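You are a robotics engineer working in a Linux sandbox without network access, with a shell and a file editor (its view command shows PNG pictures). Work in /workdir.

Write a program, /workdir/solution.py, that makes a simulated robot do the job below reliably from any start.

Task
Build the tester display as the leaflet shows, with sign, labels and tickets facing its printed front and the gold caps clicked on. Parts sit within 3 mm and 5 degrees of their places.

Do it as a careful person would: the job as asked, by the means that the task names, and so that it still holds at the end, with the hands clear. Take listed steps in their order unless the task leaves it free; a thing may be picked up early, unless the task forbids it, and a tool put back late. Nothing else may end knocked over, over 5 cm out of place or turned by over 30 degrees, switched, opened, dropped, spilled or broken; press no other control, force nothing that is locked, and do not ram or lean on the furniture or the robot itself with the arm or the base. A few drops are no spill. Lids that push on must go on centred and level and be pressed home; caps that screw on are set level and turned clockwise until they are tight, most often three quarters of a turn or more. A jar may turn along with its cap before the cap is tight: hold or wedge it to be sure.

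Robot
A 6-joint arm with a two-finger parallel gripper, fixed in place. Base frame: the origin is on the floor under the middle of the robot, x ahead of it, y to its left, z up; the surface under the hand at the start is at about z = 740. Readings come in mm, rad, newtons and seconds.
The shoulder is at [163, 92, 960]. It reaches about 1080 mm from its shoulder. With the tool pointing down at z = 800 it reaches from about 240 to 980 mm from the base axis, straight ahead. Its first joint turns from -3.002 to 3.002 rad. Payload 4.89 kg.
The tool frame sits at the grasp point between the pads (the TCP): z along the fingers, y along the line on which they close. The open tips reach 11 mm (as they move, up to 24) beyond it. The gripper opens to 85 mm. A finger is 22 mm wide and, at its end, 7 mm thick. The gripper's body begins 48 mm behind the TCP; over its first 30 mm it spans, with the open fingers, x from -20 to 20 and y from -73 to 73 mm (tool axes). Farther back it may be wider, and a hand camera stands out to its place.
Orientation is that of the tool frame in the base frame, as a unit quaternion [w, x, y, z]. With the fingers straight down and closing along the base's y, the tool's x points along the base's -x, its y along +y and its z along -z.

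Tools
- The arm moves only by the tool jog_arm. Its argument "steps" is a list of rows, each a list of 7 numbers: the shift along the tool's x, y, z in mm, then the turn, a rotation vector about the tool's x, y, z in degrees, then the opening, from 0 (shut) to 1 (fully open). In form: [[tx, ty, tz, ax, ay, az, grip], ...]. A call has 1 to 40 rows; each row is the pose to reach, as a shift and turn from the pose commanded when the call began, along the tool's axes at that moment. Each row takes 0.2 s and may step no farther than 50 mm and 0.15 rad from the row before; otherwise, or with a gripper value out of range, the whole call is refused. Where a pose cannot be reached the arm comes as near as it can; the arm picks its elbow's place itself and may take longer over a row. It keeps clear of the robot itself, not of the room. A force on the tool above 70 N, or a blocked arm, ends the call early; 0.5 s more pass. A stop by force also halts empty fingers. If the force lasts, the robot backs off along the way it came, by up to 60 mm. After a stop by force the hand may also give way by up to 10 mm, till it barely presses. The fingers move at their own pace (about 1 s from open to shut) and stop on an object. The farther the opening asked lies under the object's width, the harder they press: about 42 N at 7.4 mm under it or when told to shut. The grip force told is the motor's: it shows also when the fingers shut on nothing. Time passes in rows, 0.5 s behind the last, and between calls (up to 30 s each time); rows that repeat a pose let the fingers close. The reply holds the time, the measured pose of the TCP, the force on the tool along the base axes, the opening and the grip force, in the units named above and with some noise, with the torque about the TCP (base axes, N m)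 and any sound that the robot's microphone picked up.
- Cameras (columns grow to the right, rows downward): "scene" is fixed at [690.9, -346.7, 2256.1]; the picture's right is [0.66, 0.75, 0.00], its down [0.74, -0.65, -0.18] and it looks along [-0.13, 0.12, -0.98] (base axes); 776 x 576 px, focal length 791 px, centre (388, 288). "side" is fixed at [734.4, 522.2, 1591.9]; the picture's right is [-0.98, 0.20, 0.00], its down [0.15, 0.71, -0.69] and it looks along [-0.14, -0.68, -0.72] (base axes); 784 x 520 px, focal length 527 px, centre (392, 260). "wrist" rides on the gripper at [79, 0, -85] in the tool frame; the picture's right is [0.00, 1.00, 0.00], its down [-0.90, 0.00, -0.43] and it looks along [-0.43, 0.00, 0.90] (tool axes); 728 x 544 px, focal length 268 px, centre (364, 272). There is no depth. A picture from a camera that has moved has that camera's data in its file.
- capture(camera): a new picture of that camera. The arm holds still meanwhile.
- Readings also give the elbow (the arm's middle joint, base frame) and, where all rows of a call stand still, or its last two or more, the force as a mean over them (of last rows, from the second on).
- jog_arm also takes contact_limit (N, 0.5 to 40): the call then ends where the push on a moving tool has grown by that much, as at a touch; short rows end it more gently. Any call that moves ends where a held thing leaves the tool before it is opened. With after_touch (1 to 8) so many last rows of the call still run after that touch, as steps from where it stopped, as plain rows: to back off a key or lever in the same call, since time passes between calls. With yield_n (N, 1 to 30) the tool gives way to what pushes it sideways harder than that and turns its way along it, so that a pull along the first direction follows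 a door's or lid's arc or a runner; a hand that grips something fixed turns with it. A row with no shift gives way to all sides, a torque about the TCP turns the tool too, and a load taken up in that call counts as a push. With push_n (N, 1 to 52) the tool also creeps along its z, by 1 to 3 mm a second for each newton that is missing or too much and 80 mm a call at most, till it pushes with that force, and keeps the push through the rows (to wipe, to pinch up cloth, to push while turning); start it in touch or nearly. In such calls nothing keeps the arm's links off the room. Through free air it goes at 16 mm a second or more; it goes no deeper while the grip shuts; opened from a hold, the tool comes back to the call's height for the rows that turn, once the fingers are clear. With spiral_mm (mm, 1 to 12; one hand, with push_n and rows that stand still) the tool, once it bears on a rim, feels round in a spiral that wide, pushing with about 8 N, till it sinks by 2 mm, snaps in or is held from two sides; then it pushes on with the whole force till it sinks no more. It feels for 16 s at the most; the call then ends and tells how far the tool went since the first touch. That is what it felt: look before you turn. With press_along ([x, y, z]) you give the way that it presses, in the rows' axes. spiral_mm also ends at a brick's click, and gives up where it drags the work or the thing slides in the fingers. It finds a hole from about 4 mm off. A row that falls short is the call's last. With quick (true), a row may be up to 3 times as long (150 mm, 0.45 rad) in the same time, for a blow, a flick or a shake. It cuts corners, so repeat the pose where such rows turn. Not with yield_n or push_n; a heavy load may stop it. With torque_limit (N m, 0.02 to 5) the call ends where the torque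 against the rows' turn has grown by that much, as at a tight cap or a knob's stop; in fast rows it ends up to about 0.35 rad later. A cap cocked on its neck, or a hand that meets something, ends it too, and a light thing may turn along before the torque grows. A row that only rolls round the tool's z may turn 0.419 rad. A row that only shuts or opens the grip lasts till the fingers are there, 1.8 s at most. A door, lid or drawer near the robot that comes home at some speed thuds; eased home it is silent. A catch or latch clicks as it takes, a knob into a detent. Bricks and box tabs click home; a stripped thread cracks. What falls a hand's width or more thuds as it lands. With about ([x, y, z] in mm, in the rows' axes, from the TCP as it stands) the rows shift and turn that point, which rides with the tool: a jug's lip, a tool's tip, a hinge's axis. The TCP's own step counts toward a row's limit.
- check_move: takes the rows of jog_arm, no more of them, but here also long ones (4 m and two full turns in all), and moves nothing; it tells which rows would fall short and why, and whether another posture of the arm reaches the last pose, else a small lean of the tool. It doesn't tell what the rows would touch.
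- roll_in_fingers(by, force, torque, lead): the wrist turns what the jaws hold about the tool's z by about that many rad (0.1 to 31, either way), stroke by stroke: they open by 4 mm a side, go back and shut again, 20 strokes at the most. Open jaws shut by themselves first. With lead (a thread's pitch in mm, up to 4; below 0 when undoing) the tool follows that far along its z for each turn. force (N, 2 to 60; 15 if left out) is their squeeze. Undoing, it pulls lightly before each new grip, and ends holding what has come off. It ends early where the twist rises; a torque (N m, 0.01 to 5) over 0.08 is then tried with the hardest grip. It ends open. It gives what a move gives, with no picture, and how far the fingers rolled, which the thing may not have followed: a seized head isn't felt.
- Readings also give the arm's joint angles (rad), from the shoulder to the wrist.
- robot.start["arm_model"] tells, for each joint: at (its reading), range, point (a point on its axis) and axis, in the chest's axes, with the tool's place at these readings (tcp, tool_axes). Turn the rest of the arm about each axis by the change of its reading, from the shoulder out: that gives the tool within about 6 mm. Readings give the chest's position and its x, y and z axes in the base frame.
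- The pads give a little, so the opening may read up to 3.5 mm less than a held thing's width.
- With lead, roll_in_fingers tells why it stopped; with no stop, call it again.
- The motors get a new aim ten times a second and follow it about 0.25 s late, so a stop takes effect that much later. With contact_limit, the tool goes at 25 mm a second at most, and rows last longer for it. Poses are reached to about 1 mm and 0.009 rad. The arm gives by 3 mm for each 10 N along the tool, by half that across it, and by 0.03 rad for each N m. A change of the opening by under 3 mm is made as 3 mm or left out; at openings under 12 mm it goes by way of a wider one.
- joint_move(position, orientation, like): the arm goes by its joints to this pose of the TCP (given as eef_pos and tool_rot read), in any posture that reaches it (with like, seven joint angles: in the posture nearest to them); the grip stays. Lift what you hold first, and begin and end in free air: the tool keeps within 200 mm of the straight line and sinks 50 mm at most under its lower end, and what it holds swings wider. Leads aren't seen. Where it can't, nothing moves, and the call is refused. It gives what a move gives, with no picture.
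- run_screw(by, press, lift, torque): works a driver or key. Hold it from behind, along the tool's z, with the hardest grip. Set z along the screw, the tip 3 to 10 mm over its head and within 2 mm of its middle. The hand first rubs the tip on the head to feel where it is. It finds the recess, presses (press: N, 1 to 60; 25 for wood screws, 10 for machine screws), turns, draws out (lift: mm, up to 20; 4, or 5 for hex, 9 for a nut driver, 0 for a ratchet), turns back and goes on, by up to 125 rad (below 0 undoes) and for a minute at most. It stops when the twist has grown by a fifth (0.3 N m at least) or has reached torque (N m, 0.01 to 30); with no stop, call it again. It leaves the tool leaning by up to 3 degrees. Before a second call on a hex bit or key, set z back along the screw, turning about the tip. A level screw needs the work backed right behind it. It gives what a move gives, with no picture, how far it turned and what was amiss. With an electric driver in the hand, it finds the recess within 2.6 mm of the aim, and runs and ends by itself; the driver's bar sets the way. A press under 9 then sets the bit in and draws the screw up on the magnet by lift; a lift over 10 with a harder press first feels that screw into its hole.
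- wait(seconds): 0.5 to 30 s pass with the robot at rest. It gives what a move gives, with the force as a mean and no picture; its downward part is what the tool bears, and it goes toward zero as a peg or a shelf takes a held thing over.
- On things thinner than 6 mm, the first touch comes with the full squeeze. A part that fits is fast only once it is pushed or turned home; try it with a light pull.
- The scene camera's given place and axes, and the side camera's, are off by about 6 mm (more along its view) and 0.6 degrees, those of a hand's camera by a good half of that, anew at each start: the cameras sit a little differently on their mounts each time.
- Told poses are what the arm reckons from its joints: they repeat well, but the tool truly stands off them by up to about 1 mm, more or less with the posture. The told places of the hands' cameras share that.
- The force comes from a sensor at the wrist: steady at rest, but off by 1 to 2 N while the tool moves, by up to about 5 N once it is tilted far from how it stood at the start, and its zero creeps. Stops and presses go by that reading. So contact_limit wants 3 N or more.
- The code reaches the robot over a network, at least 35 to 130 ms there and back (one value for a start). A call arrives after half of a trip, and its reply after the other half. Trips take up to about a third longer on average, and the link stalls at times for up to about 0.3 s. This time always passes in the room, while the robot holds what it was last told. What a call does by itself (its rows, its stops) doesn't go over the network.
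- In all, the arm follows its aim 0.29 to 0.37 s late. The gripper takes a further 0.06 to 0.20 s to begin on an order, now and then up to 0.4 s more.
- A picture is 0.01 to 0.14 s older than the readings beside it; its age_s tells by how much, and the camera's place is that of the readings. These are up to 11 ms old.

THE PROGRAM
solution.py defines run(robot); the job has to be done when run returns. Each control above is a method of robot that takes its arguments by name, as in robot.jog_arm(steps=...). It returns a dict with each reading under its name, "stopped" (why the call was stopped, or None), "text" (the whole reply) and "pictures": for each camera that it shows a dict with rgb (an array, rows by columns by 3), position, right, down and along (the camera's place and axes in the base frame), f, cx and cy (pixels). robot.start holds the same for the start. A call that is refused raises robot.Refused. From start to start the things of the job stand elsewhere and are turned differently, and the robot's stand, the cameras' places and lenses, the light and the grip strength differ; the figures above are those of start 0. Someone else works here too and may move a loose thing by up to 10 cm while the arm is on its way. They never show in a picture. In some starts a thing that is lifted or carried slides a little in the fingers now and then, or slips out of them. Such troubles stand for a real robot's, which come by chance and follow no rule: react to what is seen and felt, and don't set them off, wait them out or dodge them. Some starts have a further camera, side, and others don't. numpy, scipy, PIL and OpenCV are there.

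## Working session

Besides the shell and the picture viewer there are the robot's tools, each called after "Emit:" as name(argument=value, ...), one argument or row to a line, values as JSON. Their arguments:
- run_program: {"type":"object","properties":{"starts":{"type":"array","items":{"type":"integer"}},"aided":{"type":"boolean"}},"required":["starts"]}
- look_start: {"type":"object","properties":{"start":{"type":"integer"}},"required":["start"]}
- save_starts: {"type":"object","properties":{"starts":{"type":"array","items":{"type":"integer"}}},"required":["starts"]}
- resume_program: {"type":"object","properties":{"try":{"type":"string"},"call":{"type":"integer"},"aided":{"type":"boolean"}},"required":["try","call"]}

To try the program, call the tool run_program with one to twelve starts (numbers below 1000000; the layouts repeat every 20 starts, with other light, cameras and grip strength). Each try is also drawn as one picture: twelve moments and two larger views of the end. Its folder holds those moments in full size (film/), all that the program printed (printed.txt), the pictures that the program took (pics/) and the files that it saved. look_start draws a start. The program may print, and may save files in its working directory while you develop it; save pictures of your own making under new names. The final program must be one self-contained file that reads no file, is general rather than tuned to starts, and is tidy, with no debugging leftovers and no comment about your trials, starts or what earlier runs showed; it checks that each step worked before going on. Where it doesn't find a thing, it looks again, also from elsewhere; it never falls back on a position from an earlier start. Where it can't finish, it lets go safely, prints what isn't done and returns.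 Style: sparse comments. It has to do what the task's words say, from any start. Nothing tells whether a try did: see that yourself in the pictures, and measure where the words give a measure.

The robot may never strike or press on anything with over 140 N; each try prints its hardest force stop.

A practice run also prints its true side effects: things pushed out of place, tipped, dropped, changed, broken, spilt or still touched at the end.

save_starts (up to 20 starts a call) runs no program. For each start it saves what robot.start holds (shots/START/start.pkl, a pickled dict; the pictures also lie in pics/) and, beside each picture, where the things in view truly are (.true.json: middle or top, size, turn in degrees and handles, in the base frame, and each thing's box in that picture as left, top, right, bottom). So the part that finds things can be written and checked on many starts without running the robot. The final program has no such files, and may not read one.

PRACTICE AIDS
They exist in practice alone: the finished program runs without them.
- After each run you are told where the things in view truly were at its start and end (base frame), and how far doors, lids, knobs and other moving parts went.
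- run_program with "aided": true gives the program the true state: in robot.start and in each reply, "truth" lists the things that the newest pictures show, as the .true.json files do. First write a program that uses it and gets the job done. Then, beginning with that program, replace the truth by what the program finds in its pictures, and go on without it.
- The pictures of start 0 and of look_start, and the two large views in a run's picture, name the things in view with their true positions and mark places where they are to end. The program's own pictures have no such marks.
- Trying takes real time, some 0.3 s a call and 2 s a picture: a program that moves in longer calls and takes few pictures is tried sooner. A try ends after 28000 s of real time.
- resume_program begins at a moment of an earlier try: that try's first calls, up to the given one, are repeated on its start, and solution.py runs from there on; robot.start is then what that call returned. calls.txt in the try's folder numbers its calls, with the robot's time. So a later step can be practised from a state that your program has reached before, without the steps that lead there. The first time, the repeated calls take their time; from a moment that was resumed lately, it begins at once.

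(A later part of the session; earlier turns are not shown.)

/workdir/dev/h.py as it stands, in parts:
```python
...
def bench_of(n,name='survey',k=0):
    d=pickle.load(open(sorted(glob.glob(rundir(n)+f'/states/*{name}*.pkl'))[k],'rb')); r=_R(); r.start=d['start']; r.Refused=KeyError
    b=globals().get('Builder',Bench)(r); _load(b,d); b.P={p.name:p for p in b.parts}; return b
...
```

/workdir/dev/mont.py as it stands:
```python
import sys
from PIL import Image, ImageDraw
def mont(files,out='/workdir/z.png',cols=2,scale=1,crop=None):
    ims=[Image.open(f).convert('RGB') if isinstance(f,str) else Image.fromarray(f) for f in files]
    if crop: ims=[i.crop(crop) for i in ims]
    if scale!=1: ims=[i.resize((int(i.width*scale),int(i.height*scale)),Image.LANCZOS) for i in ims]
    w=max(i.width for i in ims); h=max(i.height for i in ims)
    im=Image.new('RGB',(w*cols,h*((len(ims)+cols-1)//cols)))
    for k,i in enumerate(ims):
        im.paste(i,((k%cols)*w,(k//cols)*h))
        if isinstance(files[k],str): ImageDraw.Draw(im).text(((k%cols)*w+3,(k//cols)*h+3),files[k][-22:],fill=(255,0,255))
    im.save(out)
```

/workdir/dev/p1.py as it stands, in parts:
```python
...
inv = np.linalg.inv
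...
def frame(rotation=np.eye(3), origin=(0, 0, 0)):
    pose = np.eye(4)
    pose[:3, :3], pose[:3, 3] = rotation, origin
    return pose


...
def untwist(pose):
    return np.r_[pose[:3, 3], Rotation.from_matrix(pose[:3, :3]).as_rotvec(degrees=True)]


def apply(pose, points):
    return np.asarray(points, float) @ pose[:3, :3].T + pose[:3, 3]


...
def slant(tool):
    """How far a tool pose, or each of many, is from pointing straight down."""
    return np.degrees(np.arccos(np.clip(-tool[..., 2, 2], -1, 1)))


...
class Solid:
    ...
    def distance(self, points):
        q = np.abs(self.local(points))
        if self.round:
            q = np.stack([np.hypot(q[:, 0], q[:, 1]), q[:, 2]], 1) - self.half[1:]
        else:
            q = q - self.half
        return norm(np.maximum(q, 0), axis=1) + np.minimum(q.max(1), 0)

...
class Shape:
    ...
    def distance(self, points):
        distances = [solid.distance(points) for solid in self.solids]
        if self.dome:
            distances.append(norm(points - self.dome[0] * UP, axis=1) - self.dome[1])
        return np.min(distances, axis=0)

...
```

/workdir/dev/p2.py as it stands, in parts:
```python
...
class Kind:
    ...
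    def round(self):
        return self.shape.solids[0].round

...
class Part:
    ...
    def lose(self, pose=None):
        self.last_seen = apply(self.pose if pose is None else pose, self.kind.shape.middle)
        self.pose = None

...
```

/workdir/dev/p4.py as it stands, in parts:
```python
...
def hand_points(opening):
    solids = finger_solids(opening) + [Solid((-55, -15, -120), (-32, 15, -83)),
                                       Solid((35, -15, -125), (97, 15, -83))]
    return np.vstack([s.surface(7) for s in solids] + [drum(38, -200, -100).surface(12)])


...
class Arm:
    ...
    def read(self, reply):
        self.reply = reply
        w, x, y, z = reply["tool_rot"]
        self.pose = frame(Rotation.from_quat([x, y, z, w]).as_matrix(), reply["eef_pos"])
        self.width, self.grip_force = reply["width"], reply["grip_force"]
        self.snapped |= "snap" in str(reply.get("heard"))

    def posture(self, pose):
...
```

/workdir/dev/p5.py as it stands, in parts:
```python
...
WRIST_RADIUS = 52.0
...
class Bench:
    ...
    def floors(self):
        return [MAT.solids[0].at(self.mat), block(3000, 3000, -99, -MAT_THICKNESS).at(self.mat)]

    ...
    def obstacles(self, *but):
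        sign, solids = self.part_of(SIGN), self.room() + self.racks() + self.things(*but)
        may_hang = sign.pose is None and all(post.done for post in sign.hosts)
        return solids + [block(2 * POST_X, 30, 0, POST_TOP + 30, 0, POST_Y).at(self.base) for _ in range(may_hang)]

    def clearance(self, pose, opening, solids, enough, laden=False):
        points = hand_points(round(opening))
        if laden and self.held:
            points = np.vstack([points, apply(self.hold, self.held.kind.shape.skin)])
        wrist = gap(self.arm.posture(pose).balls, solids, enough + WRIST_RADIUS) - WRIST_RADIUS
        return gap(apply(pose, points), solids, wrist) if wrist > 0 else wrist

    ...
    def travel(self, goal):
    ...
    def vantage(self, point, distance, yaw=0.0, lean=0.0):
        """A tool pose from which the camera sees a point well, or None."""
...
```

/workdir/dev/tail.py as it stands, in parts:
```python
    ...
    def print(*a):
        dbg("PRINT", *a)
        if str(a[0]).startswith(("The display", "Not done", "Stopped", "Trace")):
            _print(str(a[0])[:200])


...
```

```bash
cd /workdir; sed -n 330,830p dev/p6.py
```

```text
            views = []
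            if part.kind in (SIGN, TICKET) and not part.fallen:
                self.travel(self.within_reach(shift(*15 * UP - 60 * self.base[:3, 1]) @ over))
                views.append(self.look())
            try:
                self.travel(over)
            except NoWay:
                part.misses += (tool,)
                raise
            views.append(self.look())
            pose, share = self.refit(part, before, views, 5)
            dbg("hover", untwist(inv(before) @ pose), share)  #dbg
            if share < (0.45 if part.doubted else part.kind.plain):
                part.doubted = True
                part.lose()
                raise Trouble(f"the {part.name} isn't where it was")
            part.pose = self.facing(part, pose, views)
            change = untwist(inv(before) @ part.pose)
            if part.kind in (POT, TESTER): dbg("facing", change[5])  #dbg
            if norm(change[:3]) < 4 and norm(change[3:]) < 7:
                self.mind_neighbours(part, views)
                return found
        raise Trouble(f"the {part.name} doesn't stand still")

    def mind_neighbours(self, part, views):
        for other in self.standing_about(part):
            if not other.done and other.kind is not CUP and norm((other.pose - part.pose)[:2, 3]) < 170:
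                share = colour_share(other, other.pose, views, self.things(other) + self.racks())
                dbg("neighbour", other.name, share, level=1 + (share > 0.4))  #dbg
                if share < 0.1 and not other.doubted:
                    other.doubted = True
                    raise Trouble(f"the {other.name} isn't where it was")

    def close_on(self, part, grasp):
        arm, tool = self.arm, part.pose @ grasp.entry
        out, rise = way_out(tool), rise_over(part, part.pose, tool)
        over, short = shift(*rise * out) @ tool, 0.0
        part.misses += (tool,)
        arm.settle(shift(*(rise - 8) * out) @ tool)
        flat = gap(apply(tool, hand_points(round(grasp.width))), self.grounds(), 1) < 1
        if arm.advance(-(rise - 8 + 5 * flat) * out, 6, 2 if flat else 5):
            growth = (tip_reach(grasp.opening) - tip_reach(grasp.width)) * tool[2, 2]
            growth -= (grasp.opening - grasp.width) / 2 * abs(tool[2, 1])
            short = (arm.pose - tool)[:3, 3] @ out + (max(growth, 0) if flat else 0.5)
            dbg("touched", short, flat, growth, arm.reply["force"])  #dbg
            if short > 3:
                arm.glide(over)
                raise Trouble(f"the fingers met something at the {part.name}")
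        arm.settle(shift(*short * out) @ tool)
        error = untwist(inv(arm.pose) @ tool) * (1, 0, 1, 0, 1, 0)
        arm.grip(grasp.width - part.kind.squeeze)
        dbg("gripped", arm.width, arm.reply["force"], untwist(inv(tool) @ arm.pose))  #dbg
        widest = grasp.width + 1.5 if grasp.entry is grasp.tool else grasp.opening - 3
        if not max(1.2, grasp.width - 4.5) < arm.width < widest:
            arm.grip(grasp.opening)
            arm.glide(over)
            raise Trouble(f"the fingers missed the {part.name}")
        self.held, self.hold, self.grasp = part, twist(error) @ inv(grasp.tool), grasp
        self.firmness, part.misses = arm.grip_force, ()
        if part.at_home(part.pose) and tilt(part.pose) < 8 and part.kind is not SIGN:
            part.home = standing(part.pose[:3, 3], heading(part.pose))

    def lift(self):
        arm, low = self.arm, self.arm.aim
        way = 36 * way_out(low) if self.grasp.entry is self.grasp.tool else 80 * UP
        try:
            arm.glide(shift(*way) @ low, 10)
        except Trouble:
            if arm.holds():
                arm.advance((low - arm.aim)[:3, 3], 3)
                self.let_go(self.held.pose)
            raise

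    def let_go(self, pose):
        arm, part = self.arm, self.held
        part.pose, self.held = pose, None
        arm.grip(max(arm.width, self.grasp.width) + part.kind.margins[1])
        out = way_out(arm.aim)
        rise = rise_over(part, pose, arm.pose) + max(0.0, (arm.pose - arm.aim)[:3, 3] @ out)
        arm.glide(shift(*rise * out) @ arm.aim, 10)

    def feel_hold(self, view):
        """Updates how the part sits in the fingers. Tells by how much it has slid."""
        part, before = self.held, view.tool @ self.hold
        shape, tips = part.kind.shape, tip_reach(self.arm.width)
        up, across = way_out(view.tool), view.tool[:3, 1]
        axes = frame(np.c_[np.cross(across, up), across, up], apply(view.tool, (tips - 10) * UP))
        pads = apply(view.tool, spots((-10, 0, 10), [0], tips - np.arange(1, 37, 5)))
        swing = 0.4 if slant(view.tool) < 25 or part.kind is SIGN else 2.0

        def tried(penalty, drop, span, loose):
            pose, share = fit(shape, shift(*-drop * up) @ before, [view], span, loose, axes)
            share *= shape.distance(apply(inv(pose), pads)).min() < 0
            return share * min(1.0, 0.8 + colour_share(part, pose, [view]) / 2) - penalty, share, pose

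        found = [tried(0, 0, np.zeros(6), (0.6, 0.4, 0.6, 0.4, swing, 0.4))]
        found += [tried(0.05 + abs(drop) / 400, drop, (0, 0, 4, 0, 0, 0), (0.6, 0.4, 4, 0.4, swing, 0.4))
                  for drop in (-4, 4, 12, 20, 28)]
        if swing > 1:
            found.append(tried(0.03, 0, (3, 0, 3, 0, 0, 0), (3, 0.4, 3, 0.4, 0.4, 0.4)))
        found.append(tried(0.3 / (1 + swing / 2), 0, (6, 0, 12, 0, 6 + 6 * swing, 0), (9, 0.4, 9, 0.4, 15, 0.4)))
        _, share, pose = max(found, key=lambda f: f[0])
        dbg("in hand", untwist(inv(axes) @ pose @ inv(before) @ axes), [f[0] for f in found], self.arm.width)  #dbg
        off_the_pads = part.kind.squeeze > 5 and self.arm.grip_force < 0.78 * self.firmness
        if share < 0.35 or off_the_pads or not -4.5 < self.arm.width - self.grasp.width < 2.5:
            raise Trouble(f"the {part.name} isn't in the fingers as it should be")
        self.hold, part.pose = inv(view.tool) @ pose, pose
        change = untwist(inv(before) @ pose)
        return max(norm(change[:3]), norm(change[3:5]))

    def regrip_sign(self):
        """Stands the held sign on the base, where it levels itself, and takes hold of it anew."""
        arm, sign, stand, old = self.arm, self.held, self.base @ SIGN_STAND, self.grasp
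        self.travel(raised(stand @ old.tool, 55))
        arm.advance(-70 * UP, 7, 3)
        dbg("sign stands", self.height_over(stand), arm.reply["force"], arm.reply["moment"])  #dbg
        sign.pose = stand
        choice = [grasp for grasp in grasps(sign) if grasp.tool[:3, 1] @ old.tool[:3, 1] > 0]
        found = self.plan(sign, [Goal(self.target(sign), sign.depth)], choice)
        self.grasp = found[0] if found else choice[0]
        arm.grip(13)
        arm.settle(stand @ self.grasp.tool)
        arm.grip(0)
        view = self.look()
        pose, _ = fit(SIGN.shape, stand, [view], (7, 0, 0, 0, 0, 0), (7, 0.6, 0.4, 0.6, 0.2, 0.4), stand @ shift(z=65))
        dbg("regripped", untwist(inv(stand) @ pose), _, arm.width)  #dbg
        self.hold = inv(view.tool) @ pose
        self.lift()

    def seen_in_place(self, part, views, span=0.0):
        kind, pose = part.kind, standing(self.target(part)[:3, 3], heading(part.pose))
        spans = np.r_[span, span * (kind is not TICKET), span, kind.play, 0]
        loose = spans + (0.3, 0.3, 0.5, 0.5, 0.5, 0 if kind.round else 1)
        hiding = self.held.solids() if self.held else []
        rim = -np.inf if kind in (SIGN, CAP, SHELF) else pose[2, 3] + part.depth + 0.5
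        return fit(kind.shape, pose, views, spans, loose, raised(pose, 4 * (kind is TICKET)),
                   blockers=self.things(part) + hiding, floor=max(rim, part.veil(pose)))

    def line_up(self, part, spin, doubt):
        """Holds the part over its place and looks at both. Returns the place."""
        aside = shift(y=-60, z=12) if part.kind is SIGN else shift()
        for _ in range(3):
            self.travel(raised(self.target(part) @ aside @ turn(z=spin) @ inv(self.hold), part.depth + 18))
            view = self.look()
            slid = self.feel_hold(view)
            if part.kind.round:
                angle = untwist(inv(part.pose) @ self.facing(part, part.pose, [view]))[5]
                if part.kind in (POT, TESTER): dbg("in hand facing", angle)  #dbg
                self.hold = self.hold @ turn(z=angle * (abs(angle) < 20))
            self.follow_base([view])
            for host in part.hosts:
                pose, share = self.seen_in_place(host, [view], 1.0 * (host.kind is SHELF))
                dbg("host", host.name, untwist(inv(self.base @ host.place) @ pose), share, level=1 + (not doubt))  #dbg
                host.pose = pose if share > 0.5 and (doubt or host.kind is SHELF) else self.base @ host.place
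            target = self.target(part) @ turn(z=spin)
            if slid < 3:
                return target
            if part.kind is SIGN:
                self.regrip_sign()
            elif not self.plan(part, [Goal(target, part.depth)]):
                break
        raise Trouble(f"the {part.name} has slid in the fingers")

    def height_over(self, target):
        return (self.arm.pose @ self.hold)[2, 3] - target[2, 3]

    def seat(self, target, depth, tries):
        """Lowers the held part into a hole, trying beside it where it meets the rim."""
        arm, kind, rim = self.arm, self.held.kind, depth
        above = raised(target @ inv(self.hold), rim + 3)
        arm.glide(raised(above, max(0.0, (arm.aim - above)[2, 3])))
        blocked, doubt = arm.advance((above - arm.aim)[:3, 3], 4), 2.5
        for dx, dy in () if blocked else spiral(tries) * kind.search:
            arm.settle(raised(target @ shift(dx, dy) @ inv(self.hold), rim + 3))
            for length in (depth + 10, 25):
                if arm.advance(-length * UP, 4, 1.5 if kind.squeeze < 5 else 3):
                    break
            sunk = rim - self.height_over(target)
            dbg("descent", (dx, dy), depth - sunk, arm.reply["force"], arm.reply.get("heard"))  #dbg
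            if doubt < sunk < depth - 1.2 and kind is not CAP:
                arm.advance(-(depth - sunk + 6) * UP, 10, 2)
                sunk = rim - self.height_over(target)
                dbg("push", depth - sunk, arm.reply["force"])  #dbg
            if sunk > max(3.5, depth - 6):
                return True
            arm.glide(raised(arm.aim, max(0.0, sunk) + 3), 10)
            if -2.5 < sunk < doubt:
                rim, doubt = rim - sunk, 1.4
        arm.glide(raised(arm.aim, 15), 10)
        return False

    def seat_sign(self, sign, target):
        """Dips one tab into its groove, leans that post aside a little, and swings the other tab in."""
        arm = self.arm

        def tipped(x, z, angle):
            return target @ shift(x, 0, sign.depth + z) @ turn(y=-angle) @ inv(self.hold)

        arm.glide(raised(arm.aim, 24))
        arm.glide(tipped(0, 42, 0))
        arm.settle(tipped(2.3, 40, 6))
        arm.jog([arm.aim] * 3)
        free = np.array(arm.reply["moment"])
        for pose in (tipped(2.3, 1.7, 6), tipped(-2.5, 1.7, 6), tipped(-1.9, -9, 0), tipped(0, -14, 0)):
            stopped = arm.jog(between(arm.aim, pose, 4, 1), contact_limit=4)
            torque = (arm.reply["moment"] - free) @ target[:3, 1]
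            dbg("sign entry", bool(stopped), self.height_over(target), arm.reply["force"], torque)  #dbg
            if stopped or abs(torque) > 0.16:
                break
        else:
            landed = arm.advance((raised(self.base @ sign.place @ inv(self.hold), -9) - arm.aim)[:3, 3], 7)
            dbg("sign down", self.height_over(target), arm.reply["force"])  #dbg
            if landed and -5 < self.height_over(target) < 8:
                return True
        arm.glide(raised(arm.aim, sign.depth + 45 - self.height_over(target)), 10)
        return False

    def wedge(self):
        """Turns a seated ticket till its ends touch opposite walls of its slot, which keeps it from tipping."""
        arm = self.arm
        axis = shift(*(arm.aim @ self.hold)[:3, 3])
        arm.jog([axis @ turn(z=angle) @ inv(axis) @ arm.aim for angle in np.arange(0.25, 3.6, 0.25)], torque_limit=0.15)
        dbg("wedge", untwist(inv(self.base) @ arm.pose @ self.hold))  #dbg

    def install(self, part, spin):
        """Puts the held part in its place."""
        self.arm.snapped = False
        for attempt, tries in enumerate((7, 16, 30)):
            if part.kind is SIGN and (attempt or tilt(part.pose) > 8):
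                self.regrip_sign()
            target = self.line_up(part, spin, attempt > 0)
            dbg_state(self, "inspected " + part.name)  #dbg
            if self.seat_sign(part, target) if part.kind is SIGN else self.seat(target, part.depth, tries):
                break
        else:
            raise Trouble(f"the {part.name} doesn't go in")
        if part.kind is CAP and not self.arm.snapped:
            self.arm.advance(-14 * UP, 24, 2)
            dbg("click", self.arm.reply.get("heard"), self.arm.reply["force"])  #dbg
        if part.kind is TICKET:
            self.wedge()
        part.done = True
        self.let_go(target @ turn(z=-spin))
        part.clicked = part.kind is CAP and self.arm.snapped

    def set_down(self, goal):
        """Puts the held part in its rack or on the mat. Tells whether it did."""
        arm = self.arm
        self.travel(raised(goal.pose @ inv(self.hold), goal.depth + 20))
        view = self.look()
        with contextlib.suppress(Trouble):
            self.feel_hold(view)
        if goal.depth and self.held.kind is TICKET:
            slot, share = fit(TICKET_RACK_SLOT, goal.pose, [view], (2, 2, 0, 0, 0, 1), (3, 3, 0, 0, 0, 1),
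                              blockers=self.things())
            dbg("rack slot", untwist(inv(goal.pose) @ slot), share)  #dbg
            goal.pose = slot if share > 0.7 else goal.pose
        if goal.depth:
            if not self.seat(goal.pose, goal.depth, 16):
                return False
        else:
            arm.glide(raised(goal.pose @ inv(self.hold), 20))
            if not arm.advance(-13 * UP, 3, 3):
                lying = self.held.kind is TICKET and tilt(goal.pose) > 20
                arm.advance(-(4.5 if lying else 21) * UP, 3, 1.2)
        dbg("set down", self.height_over(goal.pose))  #dbg
        self.let_go(goal.pose)
        return True

    def put_away(self, rack=True):
        """Sets down what the fingers hold, wherever that can be done."""
        goals = [goal for goal in self.resting_places(self.held) if rack or not goal.depth]
        for _ in range(4):
            found = self.plan(self.held, goals)
            if found is None:
                break
            with contextlib.suppress(NoWay):
                self.set_down(found[1])
            if self.held is None:
                return
            goals = [goal for goal in goals if not goal.depth and not close_to(goal.pose, found[1].pose, 60, 50)]
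        for spot in self.free_spots(self.held)[:1]:
            with contextlib.suppress(NoWay):
                self.travel(self.within_reach(raised(spot, 60 + self.held.kind.shape.height) @ pointing_down()))
        self.arm.advance(-320 * UP, 3, 8)
        self.let_go(self.arm.pose @ self.hold)

    def nudge(self, part):
        """Pushes or rolls a part that the fingers can't get round into the open, with their shut tips."""
        arm = self.arm
        arm.grip(0)
        for point, stroke, on_top in self.nudges(part):
            with contextlib.suppress(NoWay):
                tool = self.fingertips_at(part, point, stroke)
                self.travel(raised(tool, 22))
                break
        else:
            part.lose()
            raise Trouble(f"the hand can't get at the {part.name}")
        dbg("nudge", apply(inv(self.mat), point), stroke @ self.mat[:3, :3], on_top, slant(tool))  #dbg
        touched = arm.advance(-25 * UP, 3, 3)
        if on_top:
            arm.press(4, stroke)
        else:
            arm.settle(raised(arm.pose, 0.6 * touched))
            start = arm.aim
            arm.advance(stroke, 7)
            arm.glide(start, 15)
            arm.glide(raised(start, 25), 10)
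        part.pose = shift(*stroke) @ part.pose

    def move(self, part):
        """Takes a part to its place, or a step nearer to that."""
        found = None if part.fallen and len(part.misses) > 1 else self.approach(part, self.next_move)
        if found is None:
            part.misses = ()
            self.nudge(part)
        else:
            grasp, goal = found
            self.close_on(part, grasp)
            self.lift()
            if goal.spin is not None:
                return self.install(part, goal.spin)
            if not self.set_down(goal):
                self.put_away(rack=False)
        pose, share = self.look_closely(part, apply(part.pose, part.kind.shape.middle))
        if share > 0.6:
            part.pose = pose
        else:
            part.lose()

    def press_cap(self, cap):
        """Presses a cap home from above with the shut finger tips."""
        arm = self.arm
        on_top = self.fingertips_at(cap, apply(cap.pose, CAP.shape.height * UP))
        self.travel(raised(on_top, 22))
        arm.grip(0)
        arm.snapped = False
        for force in (32, 50):
            if not cap.clicked:
                arm.settle(raised(on_top, 6))
                arm.advance(-12 * UP, 4, 3)
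                arm.press(force)
                cap.clicked = arm.snapped
                dbg("top press", force, cap.clicked, untwist(inv(on_top) @ arm.pose))  #dbg

    def straighten(self, sign):
        """Takes hold of the seated sign and brings it, and the posts with it, back to the middle."""
        place = self.base @ sign.place
        found = self.approach(sign, lambda part: self.plan(part, [Goal(place)]))
        if found:
            self.close_on(sign, found[0])
            try:
                self.arm.settle(raised(place, (sign.pose - place)[2, 3]) @ inv(self.hold))
            finally:
                self.let_go(place)
            for part in self.parts:
                if part.done and part.kind in (POST, CAP):
                    part.pose = self.base @ part.place

    def fault(self, part, views, enough=0.45):
        """What the views show to be wrong with a seated part, or None."""
        pose, share = self.seen_in_place(part, views, 1.5)
        if share < enough:
            dbg("UNSEEN", part.name, share)  #dbg
            return UNSEEN
        part.pose = self.facing(part, pose, views)
        off = inv(self.base @ part.place) @ part.pose
        dbg("SEEN", part.name, untwist(off), share, len(views))  #dbg
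        if part.kind is CAP and not part.clicked:
            return UNCLICKED
        if norm(apply(off, part.kind.shape.middle) - part.kind.shape.middle) > 2.4 or tilt(off) > 3.5:
            return "isn't quite in its place"
        if part.kind.spins is not ANY_WAY and min(abs(wrap(heading(off) - s)) for s in part.kind.spins) > 3:
            return "doesn't face the front"
        return None

    def examine(self, part):
        """A seated part's fault, going by a glance or, if that leaves a doubt, by views from three sides."""
        if part.kind is not SIGN:
            fault = self.fault(part, [self.look()], part.kind.plain + 0.05)
            if fault in (None, UNCLICKED):
                return fault
        middle = apply(part.pose, part.kind.shape.middle)
        views = self.look_from([(middle, 130 + part.kind.shape.radius, yaw, 35) for yaw in (-45, 0, 45)])
        self.follow_base(views)
        return self.fault(part, views)

    def mend(self, part, fault):
        sign = self.part_of(SIGN)
        pinned = any(other.done and (part in other.hosts or other.kind is CAP and part is sign)
                     for other in self.parts)
        if fault is UNCLICKED:
            self.press_cap(part)
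        elif part.kind in (POST, SIGN, CAP) and sign.done and fault is not UNSEEN:
            self.straighten(sign)
        elif not pinned and not part.clicked:
            part.done = False
            if fault is UNSEEN:
                part.lose()

    def free_hand(self):
        arm = self.arm
        part = self.held
        if part and arm.holds():
            self.put_away()
            return part.lose()
        if part:
            self.held = None
            part.lose(arm.pose @ self.hold)
        clear = raised(arm.aim, 45)
        if arm.reaches(clear):
            arm.advance(45 * way_out(arm.aim), 10, 15)

    def see_to(self, part):
        """Works at a part until it sits in its place and looks right, as far as that can be done."""
        mended, troubles = 0, collections.Counter()
        for _ in range(24):
            try:
                if self.upset or part.pose is None:
                    self.free_hand()
                    self.arm.grip(FULL_OPENING)
                    self.survey_again()
                    self.upset = False
                self.arm.jog([self.arm.aim])  #dbg
                dbg_state(self, "before " + part.name)  #dbg
                if part.pose is None:
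                    raise Trouble(f"the {part.name} isn't to be found")
                if not part.done:
                    self.move(part)
                    continue
                part.flaw = self.examine(part)
                if part.flaw is None or mended == 2:
                    return
                print(f"The {part.name} {part.flaw}.")
                mended += 1
                self.mend(part, part.flaw)
            except Trouble as trouble:
                dbg("TROUBLE", trouble)  #dbg
                print(f"At the {part.name}: {str(trouble)[:70]}.")
                self.upset = True
                troubles[str(trouble)] += 1
                if troubles[str(trouble)] == 6:
                    break
        raise Trouble(f"the {part.name} can't be put in its place")

    def front_views(self):
        stations = [(-110, 20, 60, 230, -30, 35), (0, 71, 170, 260, 0, 35), (0, -20, 40, 230, 0, 40),
                    (110, 20, 60, 230, 30, 35), (0, 0, 60, 330, 0, 15)]
        views = self.look_from([(apply(self.base, s[:3]), *s[3:]) for s in stations])
        self.follow_base(views)
        return views

    def build(self):
        if "resume" in _S: _load(self, _S["resume"])  #dbg
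        for attempts_left in (2, 1, 0):
            if self.surveyed: break  #dbg
            try:
                self.survey()
                break
            except Trouble:
                if not attempts_left:
                    raise
        for part in self.parts:
            if part.done: continue  #dbg
            self.see_to(part)
        self.arm.grip(FULL_OPENING)
        for _ in range(2):
            views = self.front_views()
            doubtful = [part for part in self.parts if self.fault(part, views)]
            for part in doubtful:
                self.see_to(part)
            if not doubtful:
                break

    def finish(self):
        """Lets go safely, takes the hand clear, and tells what isn't done."""
        if self.base is not None:
            with contextlib.suppress(Trouble):
                self.free_hand()
            with contextlib.suppress(Trouble):
                self.arm.grip(FULL_OPENING)
                clear = self.vantage(self.base[:3, 3], 420, 0, 20)
                if clear is not None:
                    self.travel(clear)
        wanting = [f"the {part.name} {part.flaw if part.done else 'is not in its place'}"
                   for part in self.parts if part.flaw or not part.done]
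        print("Not done: " + "; ".join(wanting) + "." if wanting else "The display is built.")


def run(robot):
    builder = Builder(robot)
    _S["builder"] = builder  #dbg
    try:
        builder.build()
    except Trouble as trouble:
        print(f"Stopped: {trouble}.")
    finally:
        builder.finish()
```

```bash
cd /workdir; cat dev/h.py | head -90; cat dev/p4.py; ls runs/057_start516 | head -30
```

```text
"""offline harness: exec(open('dev/h.py').read())"""
import sys,glob,pickle,os,json,time
sys.path.insert(0,'/workdir/dev')
from mont import mont
exec(''.join(open(f).read() for f in sorted(glob.glob('/workdir/dev/p[1-9].py')))+open('/workdir/dev/tail.py').read())
LEVEL=1
def dbg(*a,level=1):
    if level<=LEVEL: print(' '.join(_fmt(x) for x in a))
def dbg_view(v): pass
def dbg_state(*a,**k): pass
def rundir(n):
    n,_,s=str(n).partition('/'); return glob.glob(f'/workdir/runs/{int(n):03d}_'+(f'start{s}' if s else '*'))[0]
def load_view(f):
    d=pickle.load(open(f,'rb')); v=View.__new__(View); v.__dict__.update(d); v.rgb=np.float32(v.rgb)
    v.blockers=[Solid(-h,h,r,p) for h,r,p in d['blockers']]; v.n=int(os.path.basename(f)[:4]); return v
def views_of(n,lo=0,hi=9999): return [load_view(f) for f in sorted(glob.glob(rundir(n)+'/views/*.pkl')) if lo<=int(os.path.basename(f)[:4])<=hi]
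def view_at(n,k): return load_view(rundir(n)+f'/views/{k:04d}.pkl')
class _R: pass
def bench_of(n,name='survey',k=0):
    d=pickle.load(open(sorted(glob.glob(rundir(n)+f'/states/*{name}*.pkl'))[k],'rb')); r=_R(); r.start=d['start']; r.Refused=KeyError
    b=globals().get('Builder',Bench)(r); _load(b,d); b.P={p.name:p for p in b.parts}; return b
def u8(v): return np.clip(v.rgb,0,255).astype(np.uint8)
def overlay(v,shape,pose,size=70,s=3,**h):
    t=Trace(v,shape,pose,1,**h); H,W=v.rgb.shape[:2]
    if size:
        c=np.median(t.pixels,0).astype(int) if len(t.pixels) else np.array([364,272]); c=np.clip(c,size,[W-size,H-size]); o=c-size
        a=u8(v)[o[1]:o[1]+2*size,o[0]:o[0]+2*size]
    else: a=u8(v); o=np.zeros(2)
    a=cv2.resize(a,None,fx=s,fy=s,interpolation=cv2.INTER_CUBIC)
    for p in ((t.pixels-o+.5)*s-.5).round().astype(int): cv2.circle(a,tuple(map(int,p)),0 if size else 1,(255,0,0),-1)
    return a
def truth0(s):
    out={}
    for f in glob.glob(f'/workdir/shots/{s%20}/pics/*.true.json'):
        for t in json.load(open(f))['things']: out[(t['name'],tuple(t['centre']))]=t
    return list(out.values())

TN={POST:'grooved post',SIGN:'header sign',SUPPORT:'shelf support',SHELF:'display shelf'}
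def tname(p): return TN.get(p.kind) or {TESTER:p.colour+' tester',POT:p.colour+' cream pot',TICKET:p.colour+' name ticket'}.get(p.kind)
def compare(b,T):
    out=[]
    for p in b.parts:
        if p.pose is None: out.append(p.name+' MISSING'); continue
        c=[t for t in T if t['name']==tname(p)]
        if not c: continue
        m=apply(p.pose,(0,0,c[0]['size'][2]/2)); t=min(c,key=lambda t:norm(m-t['centre']))
        e=m-t['centre']; y=wrap(heading(p.pose)-t['yaw'],180 if len(p.kind.spins)==2 else 360)
        out.append(f"{p.name} {norm(e[:2]):.1f}/{e[2]:.1f}/{y:.0f}"+('!!' if norm(e)>2 or abs(y)>3 else ''))
    return '; '.join(out)
# ---------------------------------------------------------------- the arm

FULL_OPENING = 85.0
# The elbow's stretch (1 is straight), the first and the last joint's angles, and balls round the wrist.
Posture = collections.namedtuple("Posture", "stretch swing roll balls")


def tip_reach(opening):
    """How far the finger tips stand beyond the TCP."""
    return 24.3 - 0.94 * (57.15 - np.sqrt(57.15 ** 2 - (opening / 2 - 4.9) ** 2))


def finger_solids(opening):
    inner, tip = opening / 2, tip_reach(opening)
    solids = [Solid((-20, -42, -100), (20, 42, -48))]
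    for s in (-1, 1):
        solids += [Solid((-11, s * inner, tip - 38), (11, s * (inner + 7), tip)),
                   Solid((-8, s * inner, tip - 42), (8, s * (inner + 13), tip - 6)),
                   Solid((-14, s * inner, -45), (14, s * (inner + 30), tip - 41)),
                   Solid((-20, s * inner / 2, -60), (20, s * (inner + 8), -36)),
                   Solid((-14, s * 30, -84), (14, s * (62 + opening / 8), tip - 62))]
    return solids


@functools.lru_cache(None)
def hand_points(opening):
    solids = finger_solids(opening) + [Solid((-55, -15, -120), (-32, 15, -83)),
                                       Solid((35, -15, -125), (97, 15, -83))]
    return np.vstack([s.surface(7) for s in solids] + [drum(38, -200, -100).surface(12)])


def yaw_and_swing(tool):
    """A tool's turn about the vertical, and its lean as a rotation vector after that turn."""
    down = tool[:3, :3] @ pointing_down()[:3, :3].T
    _, _, z, w = Rotation.from_matrix(down).as_quat()
    yaw = np.degrees(2 * np.arctan2(z, w))
    return yaw, untwist(turn(z=-yaw) @ frame(down))[3:]


def between(a, b, step, angle_step, spins=0):
    """Tool poses from a to b that start and end gently, with so many full turns added to the yaw."""
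    (yaw, swing), (last_yaw, last_swing) = yaw_and_swing(a), yaw_and_swing(b)
    turning, leaning, way = wrap(last_yaw - yaw) + 360 * spins, last_swing - swing, b[:3, 3] - a[:3, 3]
    count = int(np.ceil(1.6 * max(norm(way) / step, (abs(turning) + norm(leaning)) / angle_step) + 1e-3))
    return [standing(a[:3, 3] + t * way, yaw + t * turning) @ turn(*swing + t * leaning) @ pointing_down()
            for t in (1 - np.cos(np.pi * np.arange(1, count + 1) / count)) / 2]


def way_out(tool):
    """Upward, but not against either finger."""
    return unit(UP - tool[:3, 1] * tool[2, 1])


class Arm:
    """Moves the tool, keeps track of the commanded pose, and knows what the arm reaches."""

    def __init__(self, robot):
        self.robot, self.snapped, self.barred = robot, False, []
        self.read(robot.start)
        self.aim, self.opening = self.pose, FULL_OPENING
        model = robot.start["arm_model"]
        point, axis, tcp = np.array(model["point"]), np.array(model["axis"]), np.array(model["tcp"])
        self.shoulder = point[0] + robot.start["chest position"]
        self.upper = norm(np.cross(point[3] - point[1], axis[1]))
        self.fore = norm(np.cross(point[4] - point[3], axis[1]))
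        self.length = (tcp - point[5]) @ axis[6]
        self.wrist = abs((tcp - point[4]) @ axis[5])
        self.offset = (tcp - self.length * axis[6] - point[0]) @ axis[1]
        self.roll_limit = np.degrees(model["range"][6][1]) - 10

    def read(self, reply):
        self.reply = reply
        w, x, y, z = reply["tool_rot"]
        self.pose = frame(Rotation.from_quat([x, y, z, w]).as_matrix(), reply["eef_pos"])
        self.width, self.grip_force = reply["width"], reply["grip_force"]
        self.snapped |= "snap" in str(reply.get("heard"))

    def posture(self, pose):
        along = pose[:3, 2]
        centre = pose[:3, 3] - self.length * along
        out = centre - self.shoulder
        swing = np.arctan2(out[1], out[0]) - np.arcsin(min(1, self.offset / norm(out[:2])))
        side = np.array([-np.sin(swing), np.cos(swing), 0])
        back = unit(np.cross(side, along))
        roll = np.degrees(np.arctan2(np.cross(back, pose[:3, 0]) @ along, back @ pose[:3, 0]))
        joint = centre + self.wrist * back
        span = joint - self.offset * side - self.shoulder
        cosine = (norm(span) ** 2 + self.fore ** 2 - self.upper ** 2) / (2 * norm(span) * self.fore)
        elbow = turn(*side * np.degrees(np.arccos(min(1, cosine))))[:3, :3] @ -unit(span)
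        end = joint - self.offset * side
        balls = [centre - 20 * along, centre + 50 * back, joint + 20 * back, (joint + end) / 2, end,
                 end - 20 * side, end + 70 * elbow, end + 140 * elbow]
        return Posture(norm(span) / (self.upper + self.fore), np.degrees(swing), roll, np.array(balls))

    def reaches(self, pose, slack=0.0):
        stretch, swing, roll, balls = self.posture(pose)
        return (0.24 - slack < stretch < 0.992 + slack / 3 and abs(roll) < self.roll_limit + 400 * slack
                and swing > -103 - 200 * slack and all(slack or norm(balls[2] - ball) > 50 for ball in self.barred))

    def sweep(self, a, b, step=44.0, angle_step=7.5):
        """Poses from a to b, turning the way that the last joint allows."""
        short = between(a, b, step, angle_step)
        rolls = np.array([self.posture(pose).roll for pose in [a] + short])
        spins = int(np.round((np.unwrap(rolls, period=360)[-1] - rolls[-1]) / 360))
        return between(a, b, step, angle_step, spins) if spins else short

    def jog(self, poses, **options):
        """One call. Returns why it stopped, or None."""
        start = self.aim
        rows = [[*map(float, untwist(inv(start) @ pose)), self.opening / FULL_OPENING] for pose in poses]
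        try:
            self.read(self.robot.jog_arm(steps=rows, **options))
        except self.robot.Refused as refusal:
            raise Trouble(f"a move was refused ({refusal})") from refusal
        stopped = self.reply["stopped"]
        way = unit(poses[-1][:3, 3] - start[:3, 3])
        if stopped and "row's line" in stopped and np.allclose(start[:3, :3], poses[-1][:3, :3]):
            self.aim = shift(*way * (way @ (self.pose[:3, 3] - start[:3, 3]))) @ start
        elif stopped:
            self.aim = self.pose
        else:
            self.aim = poses[-1]
        dbg("  jog", len(rows), options, untwist(inv(self.aim) @ self.pose), self.reply["force"], self.width, self.reply["grip_force"], stopped and stopped[:90], self.reply.get("heard", ""), level=2)  #dbg
        return stopped

    def follow(self, poses):
        """Goes through poses in free air."""
        while poses:
            count = 1
            while count < min(len(poses), 40) and norm(untwist(inv(self.aim) @ poses[count])[3:]) < 170:
                count += 1
            stopped = self.jog(poses[:count])
            if stopped:
                raise Trouble(f"a move stopped ({stopped})")
            short = untwist(inv(self.aim) @ self.pose)
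            if norm(short[:3]) > 12 or norm(short[3:]) > 6:
                self.aim = self.pose
                self.barred.append(self.posture(poses[-1]).balls[2])
                raise NoWay("a move fell short")
            poses = poses[count:]
        error = untwist(inv(self.aim) @ self.pose)
        self.aim = self.aim @ twist(error * np.where(np.abs(error) > (1, 1, 1, 0.5, 0.5, 0.5), 1, 0.25))

    def glide(self, pose, step=25.0):
        self.follow(self.sweep(self.aim, pose, step))

    def settle(self, pose, tolerance=0.45):
        """Goes to a pose close by and trims what the joints' friction leaves."""
        self.glide(pose)
        for _ in range(3):
            error = (pose[:3, 3] - self.pose[:3, 3]) * (1, 1, 0)
            if norm(error) < tolerance:
                break
            self.jog([shift(*0.7 * error) @ self.aim])

    def advance(self, way, limit, step=5.0):
        """Shifts by way until the force has grown by limit. Tells whether it did."""
        count = int(np.clip(np.ceil(norm(way) / step), 1, 40))
        stopped = self.jog([shift(*way * (i + 1) / count) @ self.aim for i in range(count)],
                           contact_limit=limit)
        if stopped and "force" not in stopped:
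            raise Trouble(f"a move stopped ({stopped})")
        return bool(stopped)

    def press(self, force, way=np.zeros(3)):
        """Pushes down with a force while it shifts by way, and comes up again."""
        self.jog([shift(*way * i / 12) @ self.aim for i in range(1, 13)], push_n=force,
                 press_along=[float(-c) for c in self.aim[2, :3]])
        self.jog(between(self.aim, raised(self.aim, 20 + 0.6 * force), 15, 5))
        self.aim = self.pose

    def grip(self, opening):
        self.opening = float(np.clip(opening, 0, FULL_OPENING))
        self.jog([self.aim])

    def holds(self):
        self.jog([self.aim] * 4)
        return self.width > 1.2 and self.grip_force > 2.5


calls.txt
dbg.txt
film
film.png
pics
printed.txt
solution.py
states
texts.txt
truth
views
```

```bash
cd /workdir; export OMP_NUM_THREADS=1 OPENBLAS_NUM_THREADS=1; ls runs/057_start516/states | tail -5; cat dev/tail.py | sed -n 1,200p | grep -n "def _load" -A22; grep -n "" runs/057_start516/texts.txt | tail -30 | cut -c1-260 | head -30
```

```text
0067_inspected_right_post.pkl
0074_before_right_post.pkl
0076_before_sign.pkl
0117_searched_sign.pkl
0118_before_sign.pkl
51:def _load(b, d):
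52-    b.mat, b.base, b.error, b.balance, b.mounts, b.hold = (d[k] for k in ("mat", "base", "error", "balance", "mounts", "hold"))
53-    b.surveyed, b.upset = d.get("surveyed", True), d.get("upset", False)
54-    b.leaflet, b.sharpening = d.get("leaflet"), d.get("sharpening", 0.0)
55-    b.grasp = d.get("grasp") and Grasp(*(*d["grasp"], 40)[:3])
56-    racks = [p[:3, 3] for h, r, p in d.get("racks", [])]
57-    b.parts = [p for p in b.parts if p.name in d["parts"]]
58-    for p in b.parts:
59-        v = d["parts"][p.name]
60-        if isinstance(v, dict):
61-            p.__dict__.update(v)
62-        else:
63-            p.pose, p.done = v
64-            p.clicked = p.done and p.kind is CAP
65-            old = [q for h, r, q in d["racks"] if p.kind.rack and np.allclose(2 * h, p.kind.rack)]
66-            if old:
67-                q = old[[o.name for o in b.parts if o.kind is p.kind].index(p.name)]
68-                p.home = standing((*q[:2, 3], b.mat[2, 3] + RACK_FLOOR), heading(q))
69-        if p.name == d["held"]:
70-            b.held = p
71-    b.arm.aim, b.arm.opening, b.extra = d["aim"], d["opening"], d.get("extra")
72-
73-
1176:elbow: [432.0, -179.9, 1058.1]
1177:joints allow a turn about the tool's z of: [0.0, 0.0]
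1178:chest position: [-0.0, 0.0, 959.9]
1179:chest axes: [[1.0, 0.0, 0.0], [0.0, 1.0, 0.0], [0.0, 0.0, 1.0]]
1180:#135 time: 513.2
1181:eef_pos: [830.1, -167.2, 887.1]
1182:tool_rot: [-0.102, -0.249, 0.923, 0.275]
1183:force: [1.2, 0.3, 0.2]
1184:mean force: [1.3, 0.64, 0.17]
1185:moment: [-0.05, 0.18, 0.04]
1186:width: 85.1
1187:grip_force: 0.1
1188:joint angles: [-0.466, 1.339, 0.0, 0.024, 0.824, 1.306, -1.066]
1189:elbow: [432.0, -179.9, 1058.1]
1190:joints allow a turn about the tool's z of: [0.0, 0.0]
1191:chest position: [-0.0, 0.0, 959.9]
1192:chest axes: [[1.0, 0.0, 0.0], [0.0, 1.0, 0.0], [0.0, 0.0, 1.0]]
1193:#136 time: 544.4
1194:eef_pos: [830.1, -167.2, 887.1]
1195:tool_rot: [-0.102, -0.249, 0.923, 0.275]
1196:force: [1.1, 0.6, 0.3]
1197:mean force: [1.29, 0.65, 0.24]
1198:moment: [-0.1, 0.15, 0.04]
1199:width: 85.1
1200:grip_force: 0.1
1201:joint angles: [-0.466, 1.339, 0.0, 0.024, 0.824, 1.306, -1.066]
1202:elbow: [432.0, -179.9, 1058.1]
1203:joints allow a turn about the tool's z of: [0.0, 0.0]
1204:chest position: [-0.0, 0.0, 959.9]
1205:chest axes: [[1.0, 0.0, 0.0], [0.0, 1.0, 0.0], [0.0, 0.0, 1.0]]
```

```bash
cd /workdir; export OMP_NUM_THREADS=1 OPENBLAS_NUM_THREADS=1; cat > /tmp/t.py <<'E'
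exec(open('/workdir/dev/h.py').read())
b=bench_of('057/516','before_sign',-1)
sign=b.P['sign']; print('sign',untwist(inv(b.mat)@sign.pose))
arm=b.arm
pose=frame(Rotation.from_quat([-0.249, 0.923, 0.275,-0.102]).as_matrix(),[830.1,-167.2,887.1])
arm.aim=arm.pose=pose; arm.width=arm.opening=85
print('tool in mat',untwist(inv(b.mat)@pose)[:3], 'in base', apply(inv(b.base),pose[:3,3]), slant(pose))
print(arm.posture(pose)[:3])
sign.lose()
solids=b.obstacles()+b.floors()
print('clear',b.clearance(pose,85,solids,18,True))
pts=apply(pose,hand_points(85))
for s in solids:
    d=s.distance(pts).min(); w=s.distance(arm.posture(pose).balls).min()-WRIST_RADIUS
    if min(d,w)<25: print(s.half*2, apply(inv(b.mat),s.pose[:3,3]).round(), round(d,1), round(w,1))
arm.follow=lambda poses: print('route',len(poses))
t=time.time()
g=b.vantage(apply(b.mat,(-330,-40,0)),410)
try: b.travel(g)
except NoWay as e: print(e)
print(time.time()-t)
E
python3 /tmp/t.py
```

```text
sign [-213.82   58.16   23.44  -89.2     8.03  -13.18]
tool in mat [-162.27  159.69  138.2 ] in base [-156.25   94.01  112.17] 34.11281232844465
(np.float64(1.0001518558543936), np.float64(-26.75015741782419), np.float64(-61.16298498011733))
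clear 18.0
[ 20.  18. 210.] [-114.  137.  111.] 23.2 130.2
[215.  30. 240.] [ -6. 137. 146.] 18.7 41.3
there is no free way for the hand
27.887003898620605
```

```bash
cd /workdir; awk '{n=substr($2,2)+0} n>=70' runs/057_start511/dbg.txt | grep ^1 | grep -vE "again|PRINT|hover|blobs|located|plate|marks|base \[" | cut -c1-150 | head -60
```

```text
1 #73 t=187 c=66 SEEN right post [ 0.4  -0.01 -1.41  0.03  0.04 -0.25] 0.95 1
1 #74 t=188 c=66 plan sign width 3 slants 2.81 0.00 yaw 89.87 goal 0 [ -6. 141. 157.   0.  -0.  -0.] 1.21
1 #86 t=207 c=67 gripped 2.70 [0.00 1.60 0.90] [ 0.11  0.32 -0.11 -0.06 -0.05 -0.01]
1 #89 t=209 c=67 INJECTED sign [-305.41  134.58  118.96  177.06    0.2    -0.16]
1 #89 t=209 c=67 TROUBLE a move stopped (injected drop)
1 #116 t=290 c=113 searched sign [-278.6   157.54    9.88] 114.34 0.89
1 #117 t=313 c=114 no plan sign 1
1 #117 t=313 c=116 plan sign width 58 slants 25.34 7.50 yaw -0.00 goal None [ 62.   9.  28. -69.  69. -69.] 27.30
1 #117 t=313 c=118 plan sign width 3 slants 45.00 0.00 yaw 90.00 goal 0 [-6. 56. 26.  0. -0. -0.] 19.71
1 #124 t=330 c=119 gripped 48.30 [1.00 0.10 2.80] [ 0.35 -0.2  -0.43 -0.06  0.17  0.14]
1 #126 t=333 c=119 TROUBLE the fingers missed the sign
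1 #151 t=418 c=173 searched sign [-279.35  153.34   11.13] 116.24 0.91
1 #152 t=442 c=174 no plan sign 1
1 #152 t=442 c=176 plan sign width 52.03 slants 0.17 26.24 yaw 270.00 goal None [  54.   46.   28.   -0. -127.  127.] 28.62
1 #152 t=442 c=178 plan sign width 3 slants 35.00 0.00 yaw 90.00 goal 0 [-6. 56. 26.  0.  0. -0.] 19.50
1 #165 t=466 c=178 gripped 45.60 [-4.90 4.60 9.20] [-1.32  1.24 -4.92  0.66  0.07 -0.14]
1 #167 t=470 c=178 TROUBLE the fingers missed the sign
1 #186 t=512 c=189 nudge [-282.73  195.73   -8.  ] [  2.24 -25.9   -0.  ] False 30.00
1 #201 t=546 c=212 searched sign [-339.29  235.95   -8.19] 90.41 0.97
1 #202 t=570 c=212 no plan sign 1
1 #202 t=570 c=214 no plan sign 11
1 #204 t=584 c=217 nudge [-384.37  171.69   -8.  ] [32.16 45.85  0.  ] False 30.00
1 #219 t=618 c=247 searched sign [-339.3   235.47   -7.97] 90.13 0.93
1 #220 t=649 c=248 no plan sign 1
1 #220 t=649 c=249 no plan sign 11
1 #223 t=664 c=252 nudge [-384.38  171.21   -8.  ] [32.16 45.85  0.  ] False 20.00
1 #238 t=698 c=276 searched sign [-339.26  235.29   -7.89] 90.16 0.93
1 #239 t=723 c=277 no plan sign 1
1 #239 t=723 c=279 no plan sign 11
1 #242 t=738 c=281 nudge [-384.34  171.03   -8.  ] [32.16 45.85  0.  ] False 20.00
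1 #257 t=771 c=308 searched sign [-339.34  235.65   -7.78] 90.39 0.95
1 #258 t=799 c=309 no plan sign 1
1 #258 t=799 c=310 no plan sign 11
1 #260 t=813 c=313 nudge [-384.42  171.38   -8.  ] [32.16 45.85  0.  ] False 30.00
1 #275 t=847 c=339 searched sign [-339.3   235.49   -8.13] 90.29 0.96
1 #276 t=874 c=339 no plan sign 1
1 #276 t=874 c=341 no plan sign 11
1 #279 t=889 c=343 nudge [-384.38  171.23   -8.  ] [32.16 45.85  0.  ] False 20.00
1 #294 t=922 c=369 searched sign [-339.43  235.56   -7.93] 90.28 0.94
1 #295 t=948 c=370 no plan sign 1
1 #295 t=948 c=371 no plan sign 11
1 #298 t=964 c=373 nudge [-384.51  171.29   -8.  ] [32.16 45.85  0.  ] False 20.00
1 #313 t=997 c=402 searched sign [-339.41  235.35   -7.75] 90.21 0.95
1 #314 t=1026 c=403 no plan sign 1
1 #314 t=1026 c=404 no plan sign 11
1 #317 t=1042 c=407 nudge [-384.49  171.08   -8.  ] [32.16 45.85  0.  ] False 20.00
1 #332 t=1075 c=433 searched sign [-339.2   235.52   -7.85] 90.13 0.93
1 #333 t=1102 c=434 no plan sign 1
1 #333 t=1102 c=435 no plan sign 11
1 #336 t=1117 c=437 nudge [-384.28  171.26   -8.  ] [32.16 45.85  0.  ] False 20.00
1 #351 t=1150 c=465 searched sign [-339.33  235.52   -8.01] 90.22 0.92
1 #352 t=1178 c=465 no plan sign 1
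1 #352 t=1178 c=467 no plan sign 11
1 #355 t=1193 c=469 nudge [-384.41  171.25   -8.  ] [32.16 45.85  0.  ] False 20.00
1 #370 t=1226 c=494 searched sign [-339.34  235.57   -7.8 ] 90.41 0.92
1 #371 t=1252 c=494 no plan sign 1
1 #371 t=1252 c=496 no plan sign 11
1 #374 t=1267 c=498 nudge [-384.42  171.3    -8.  ] [32.16 45.85  0.  ] False 20.00
1 #389 t=1300 c=523 searched sign [-339.32  235.64   -7.92] 90.37 0.93
1 #390 t=1325 c=523 no plan sign 1
```

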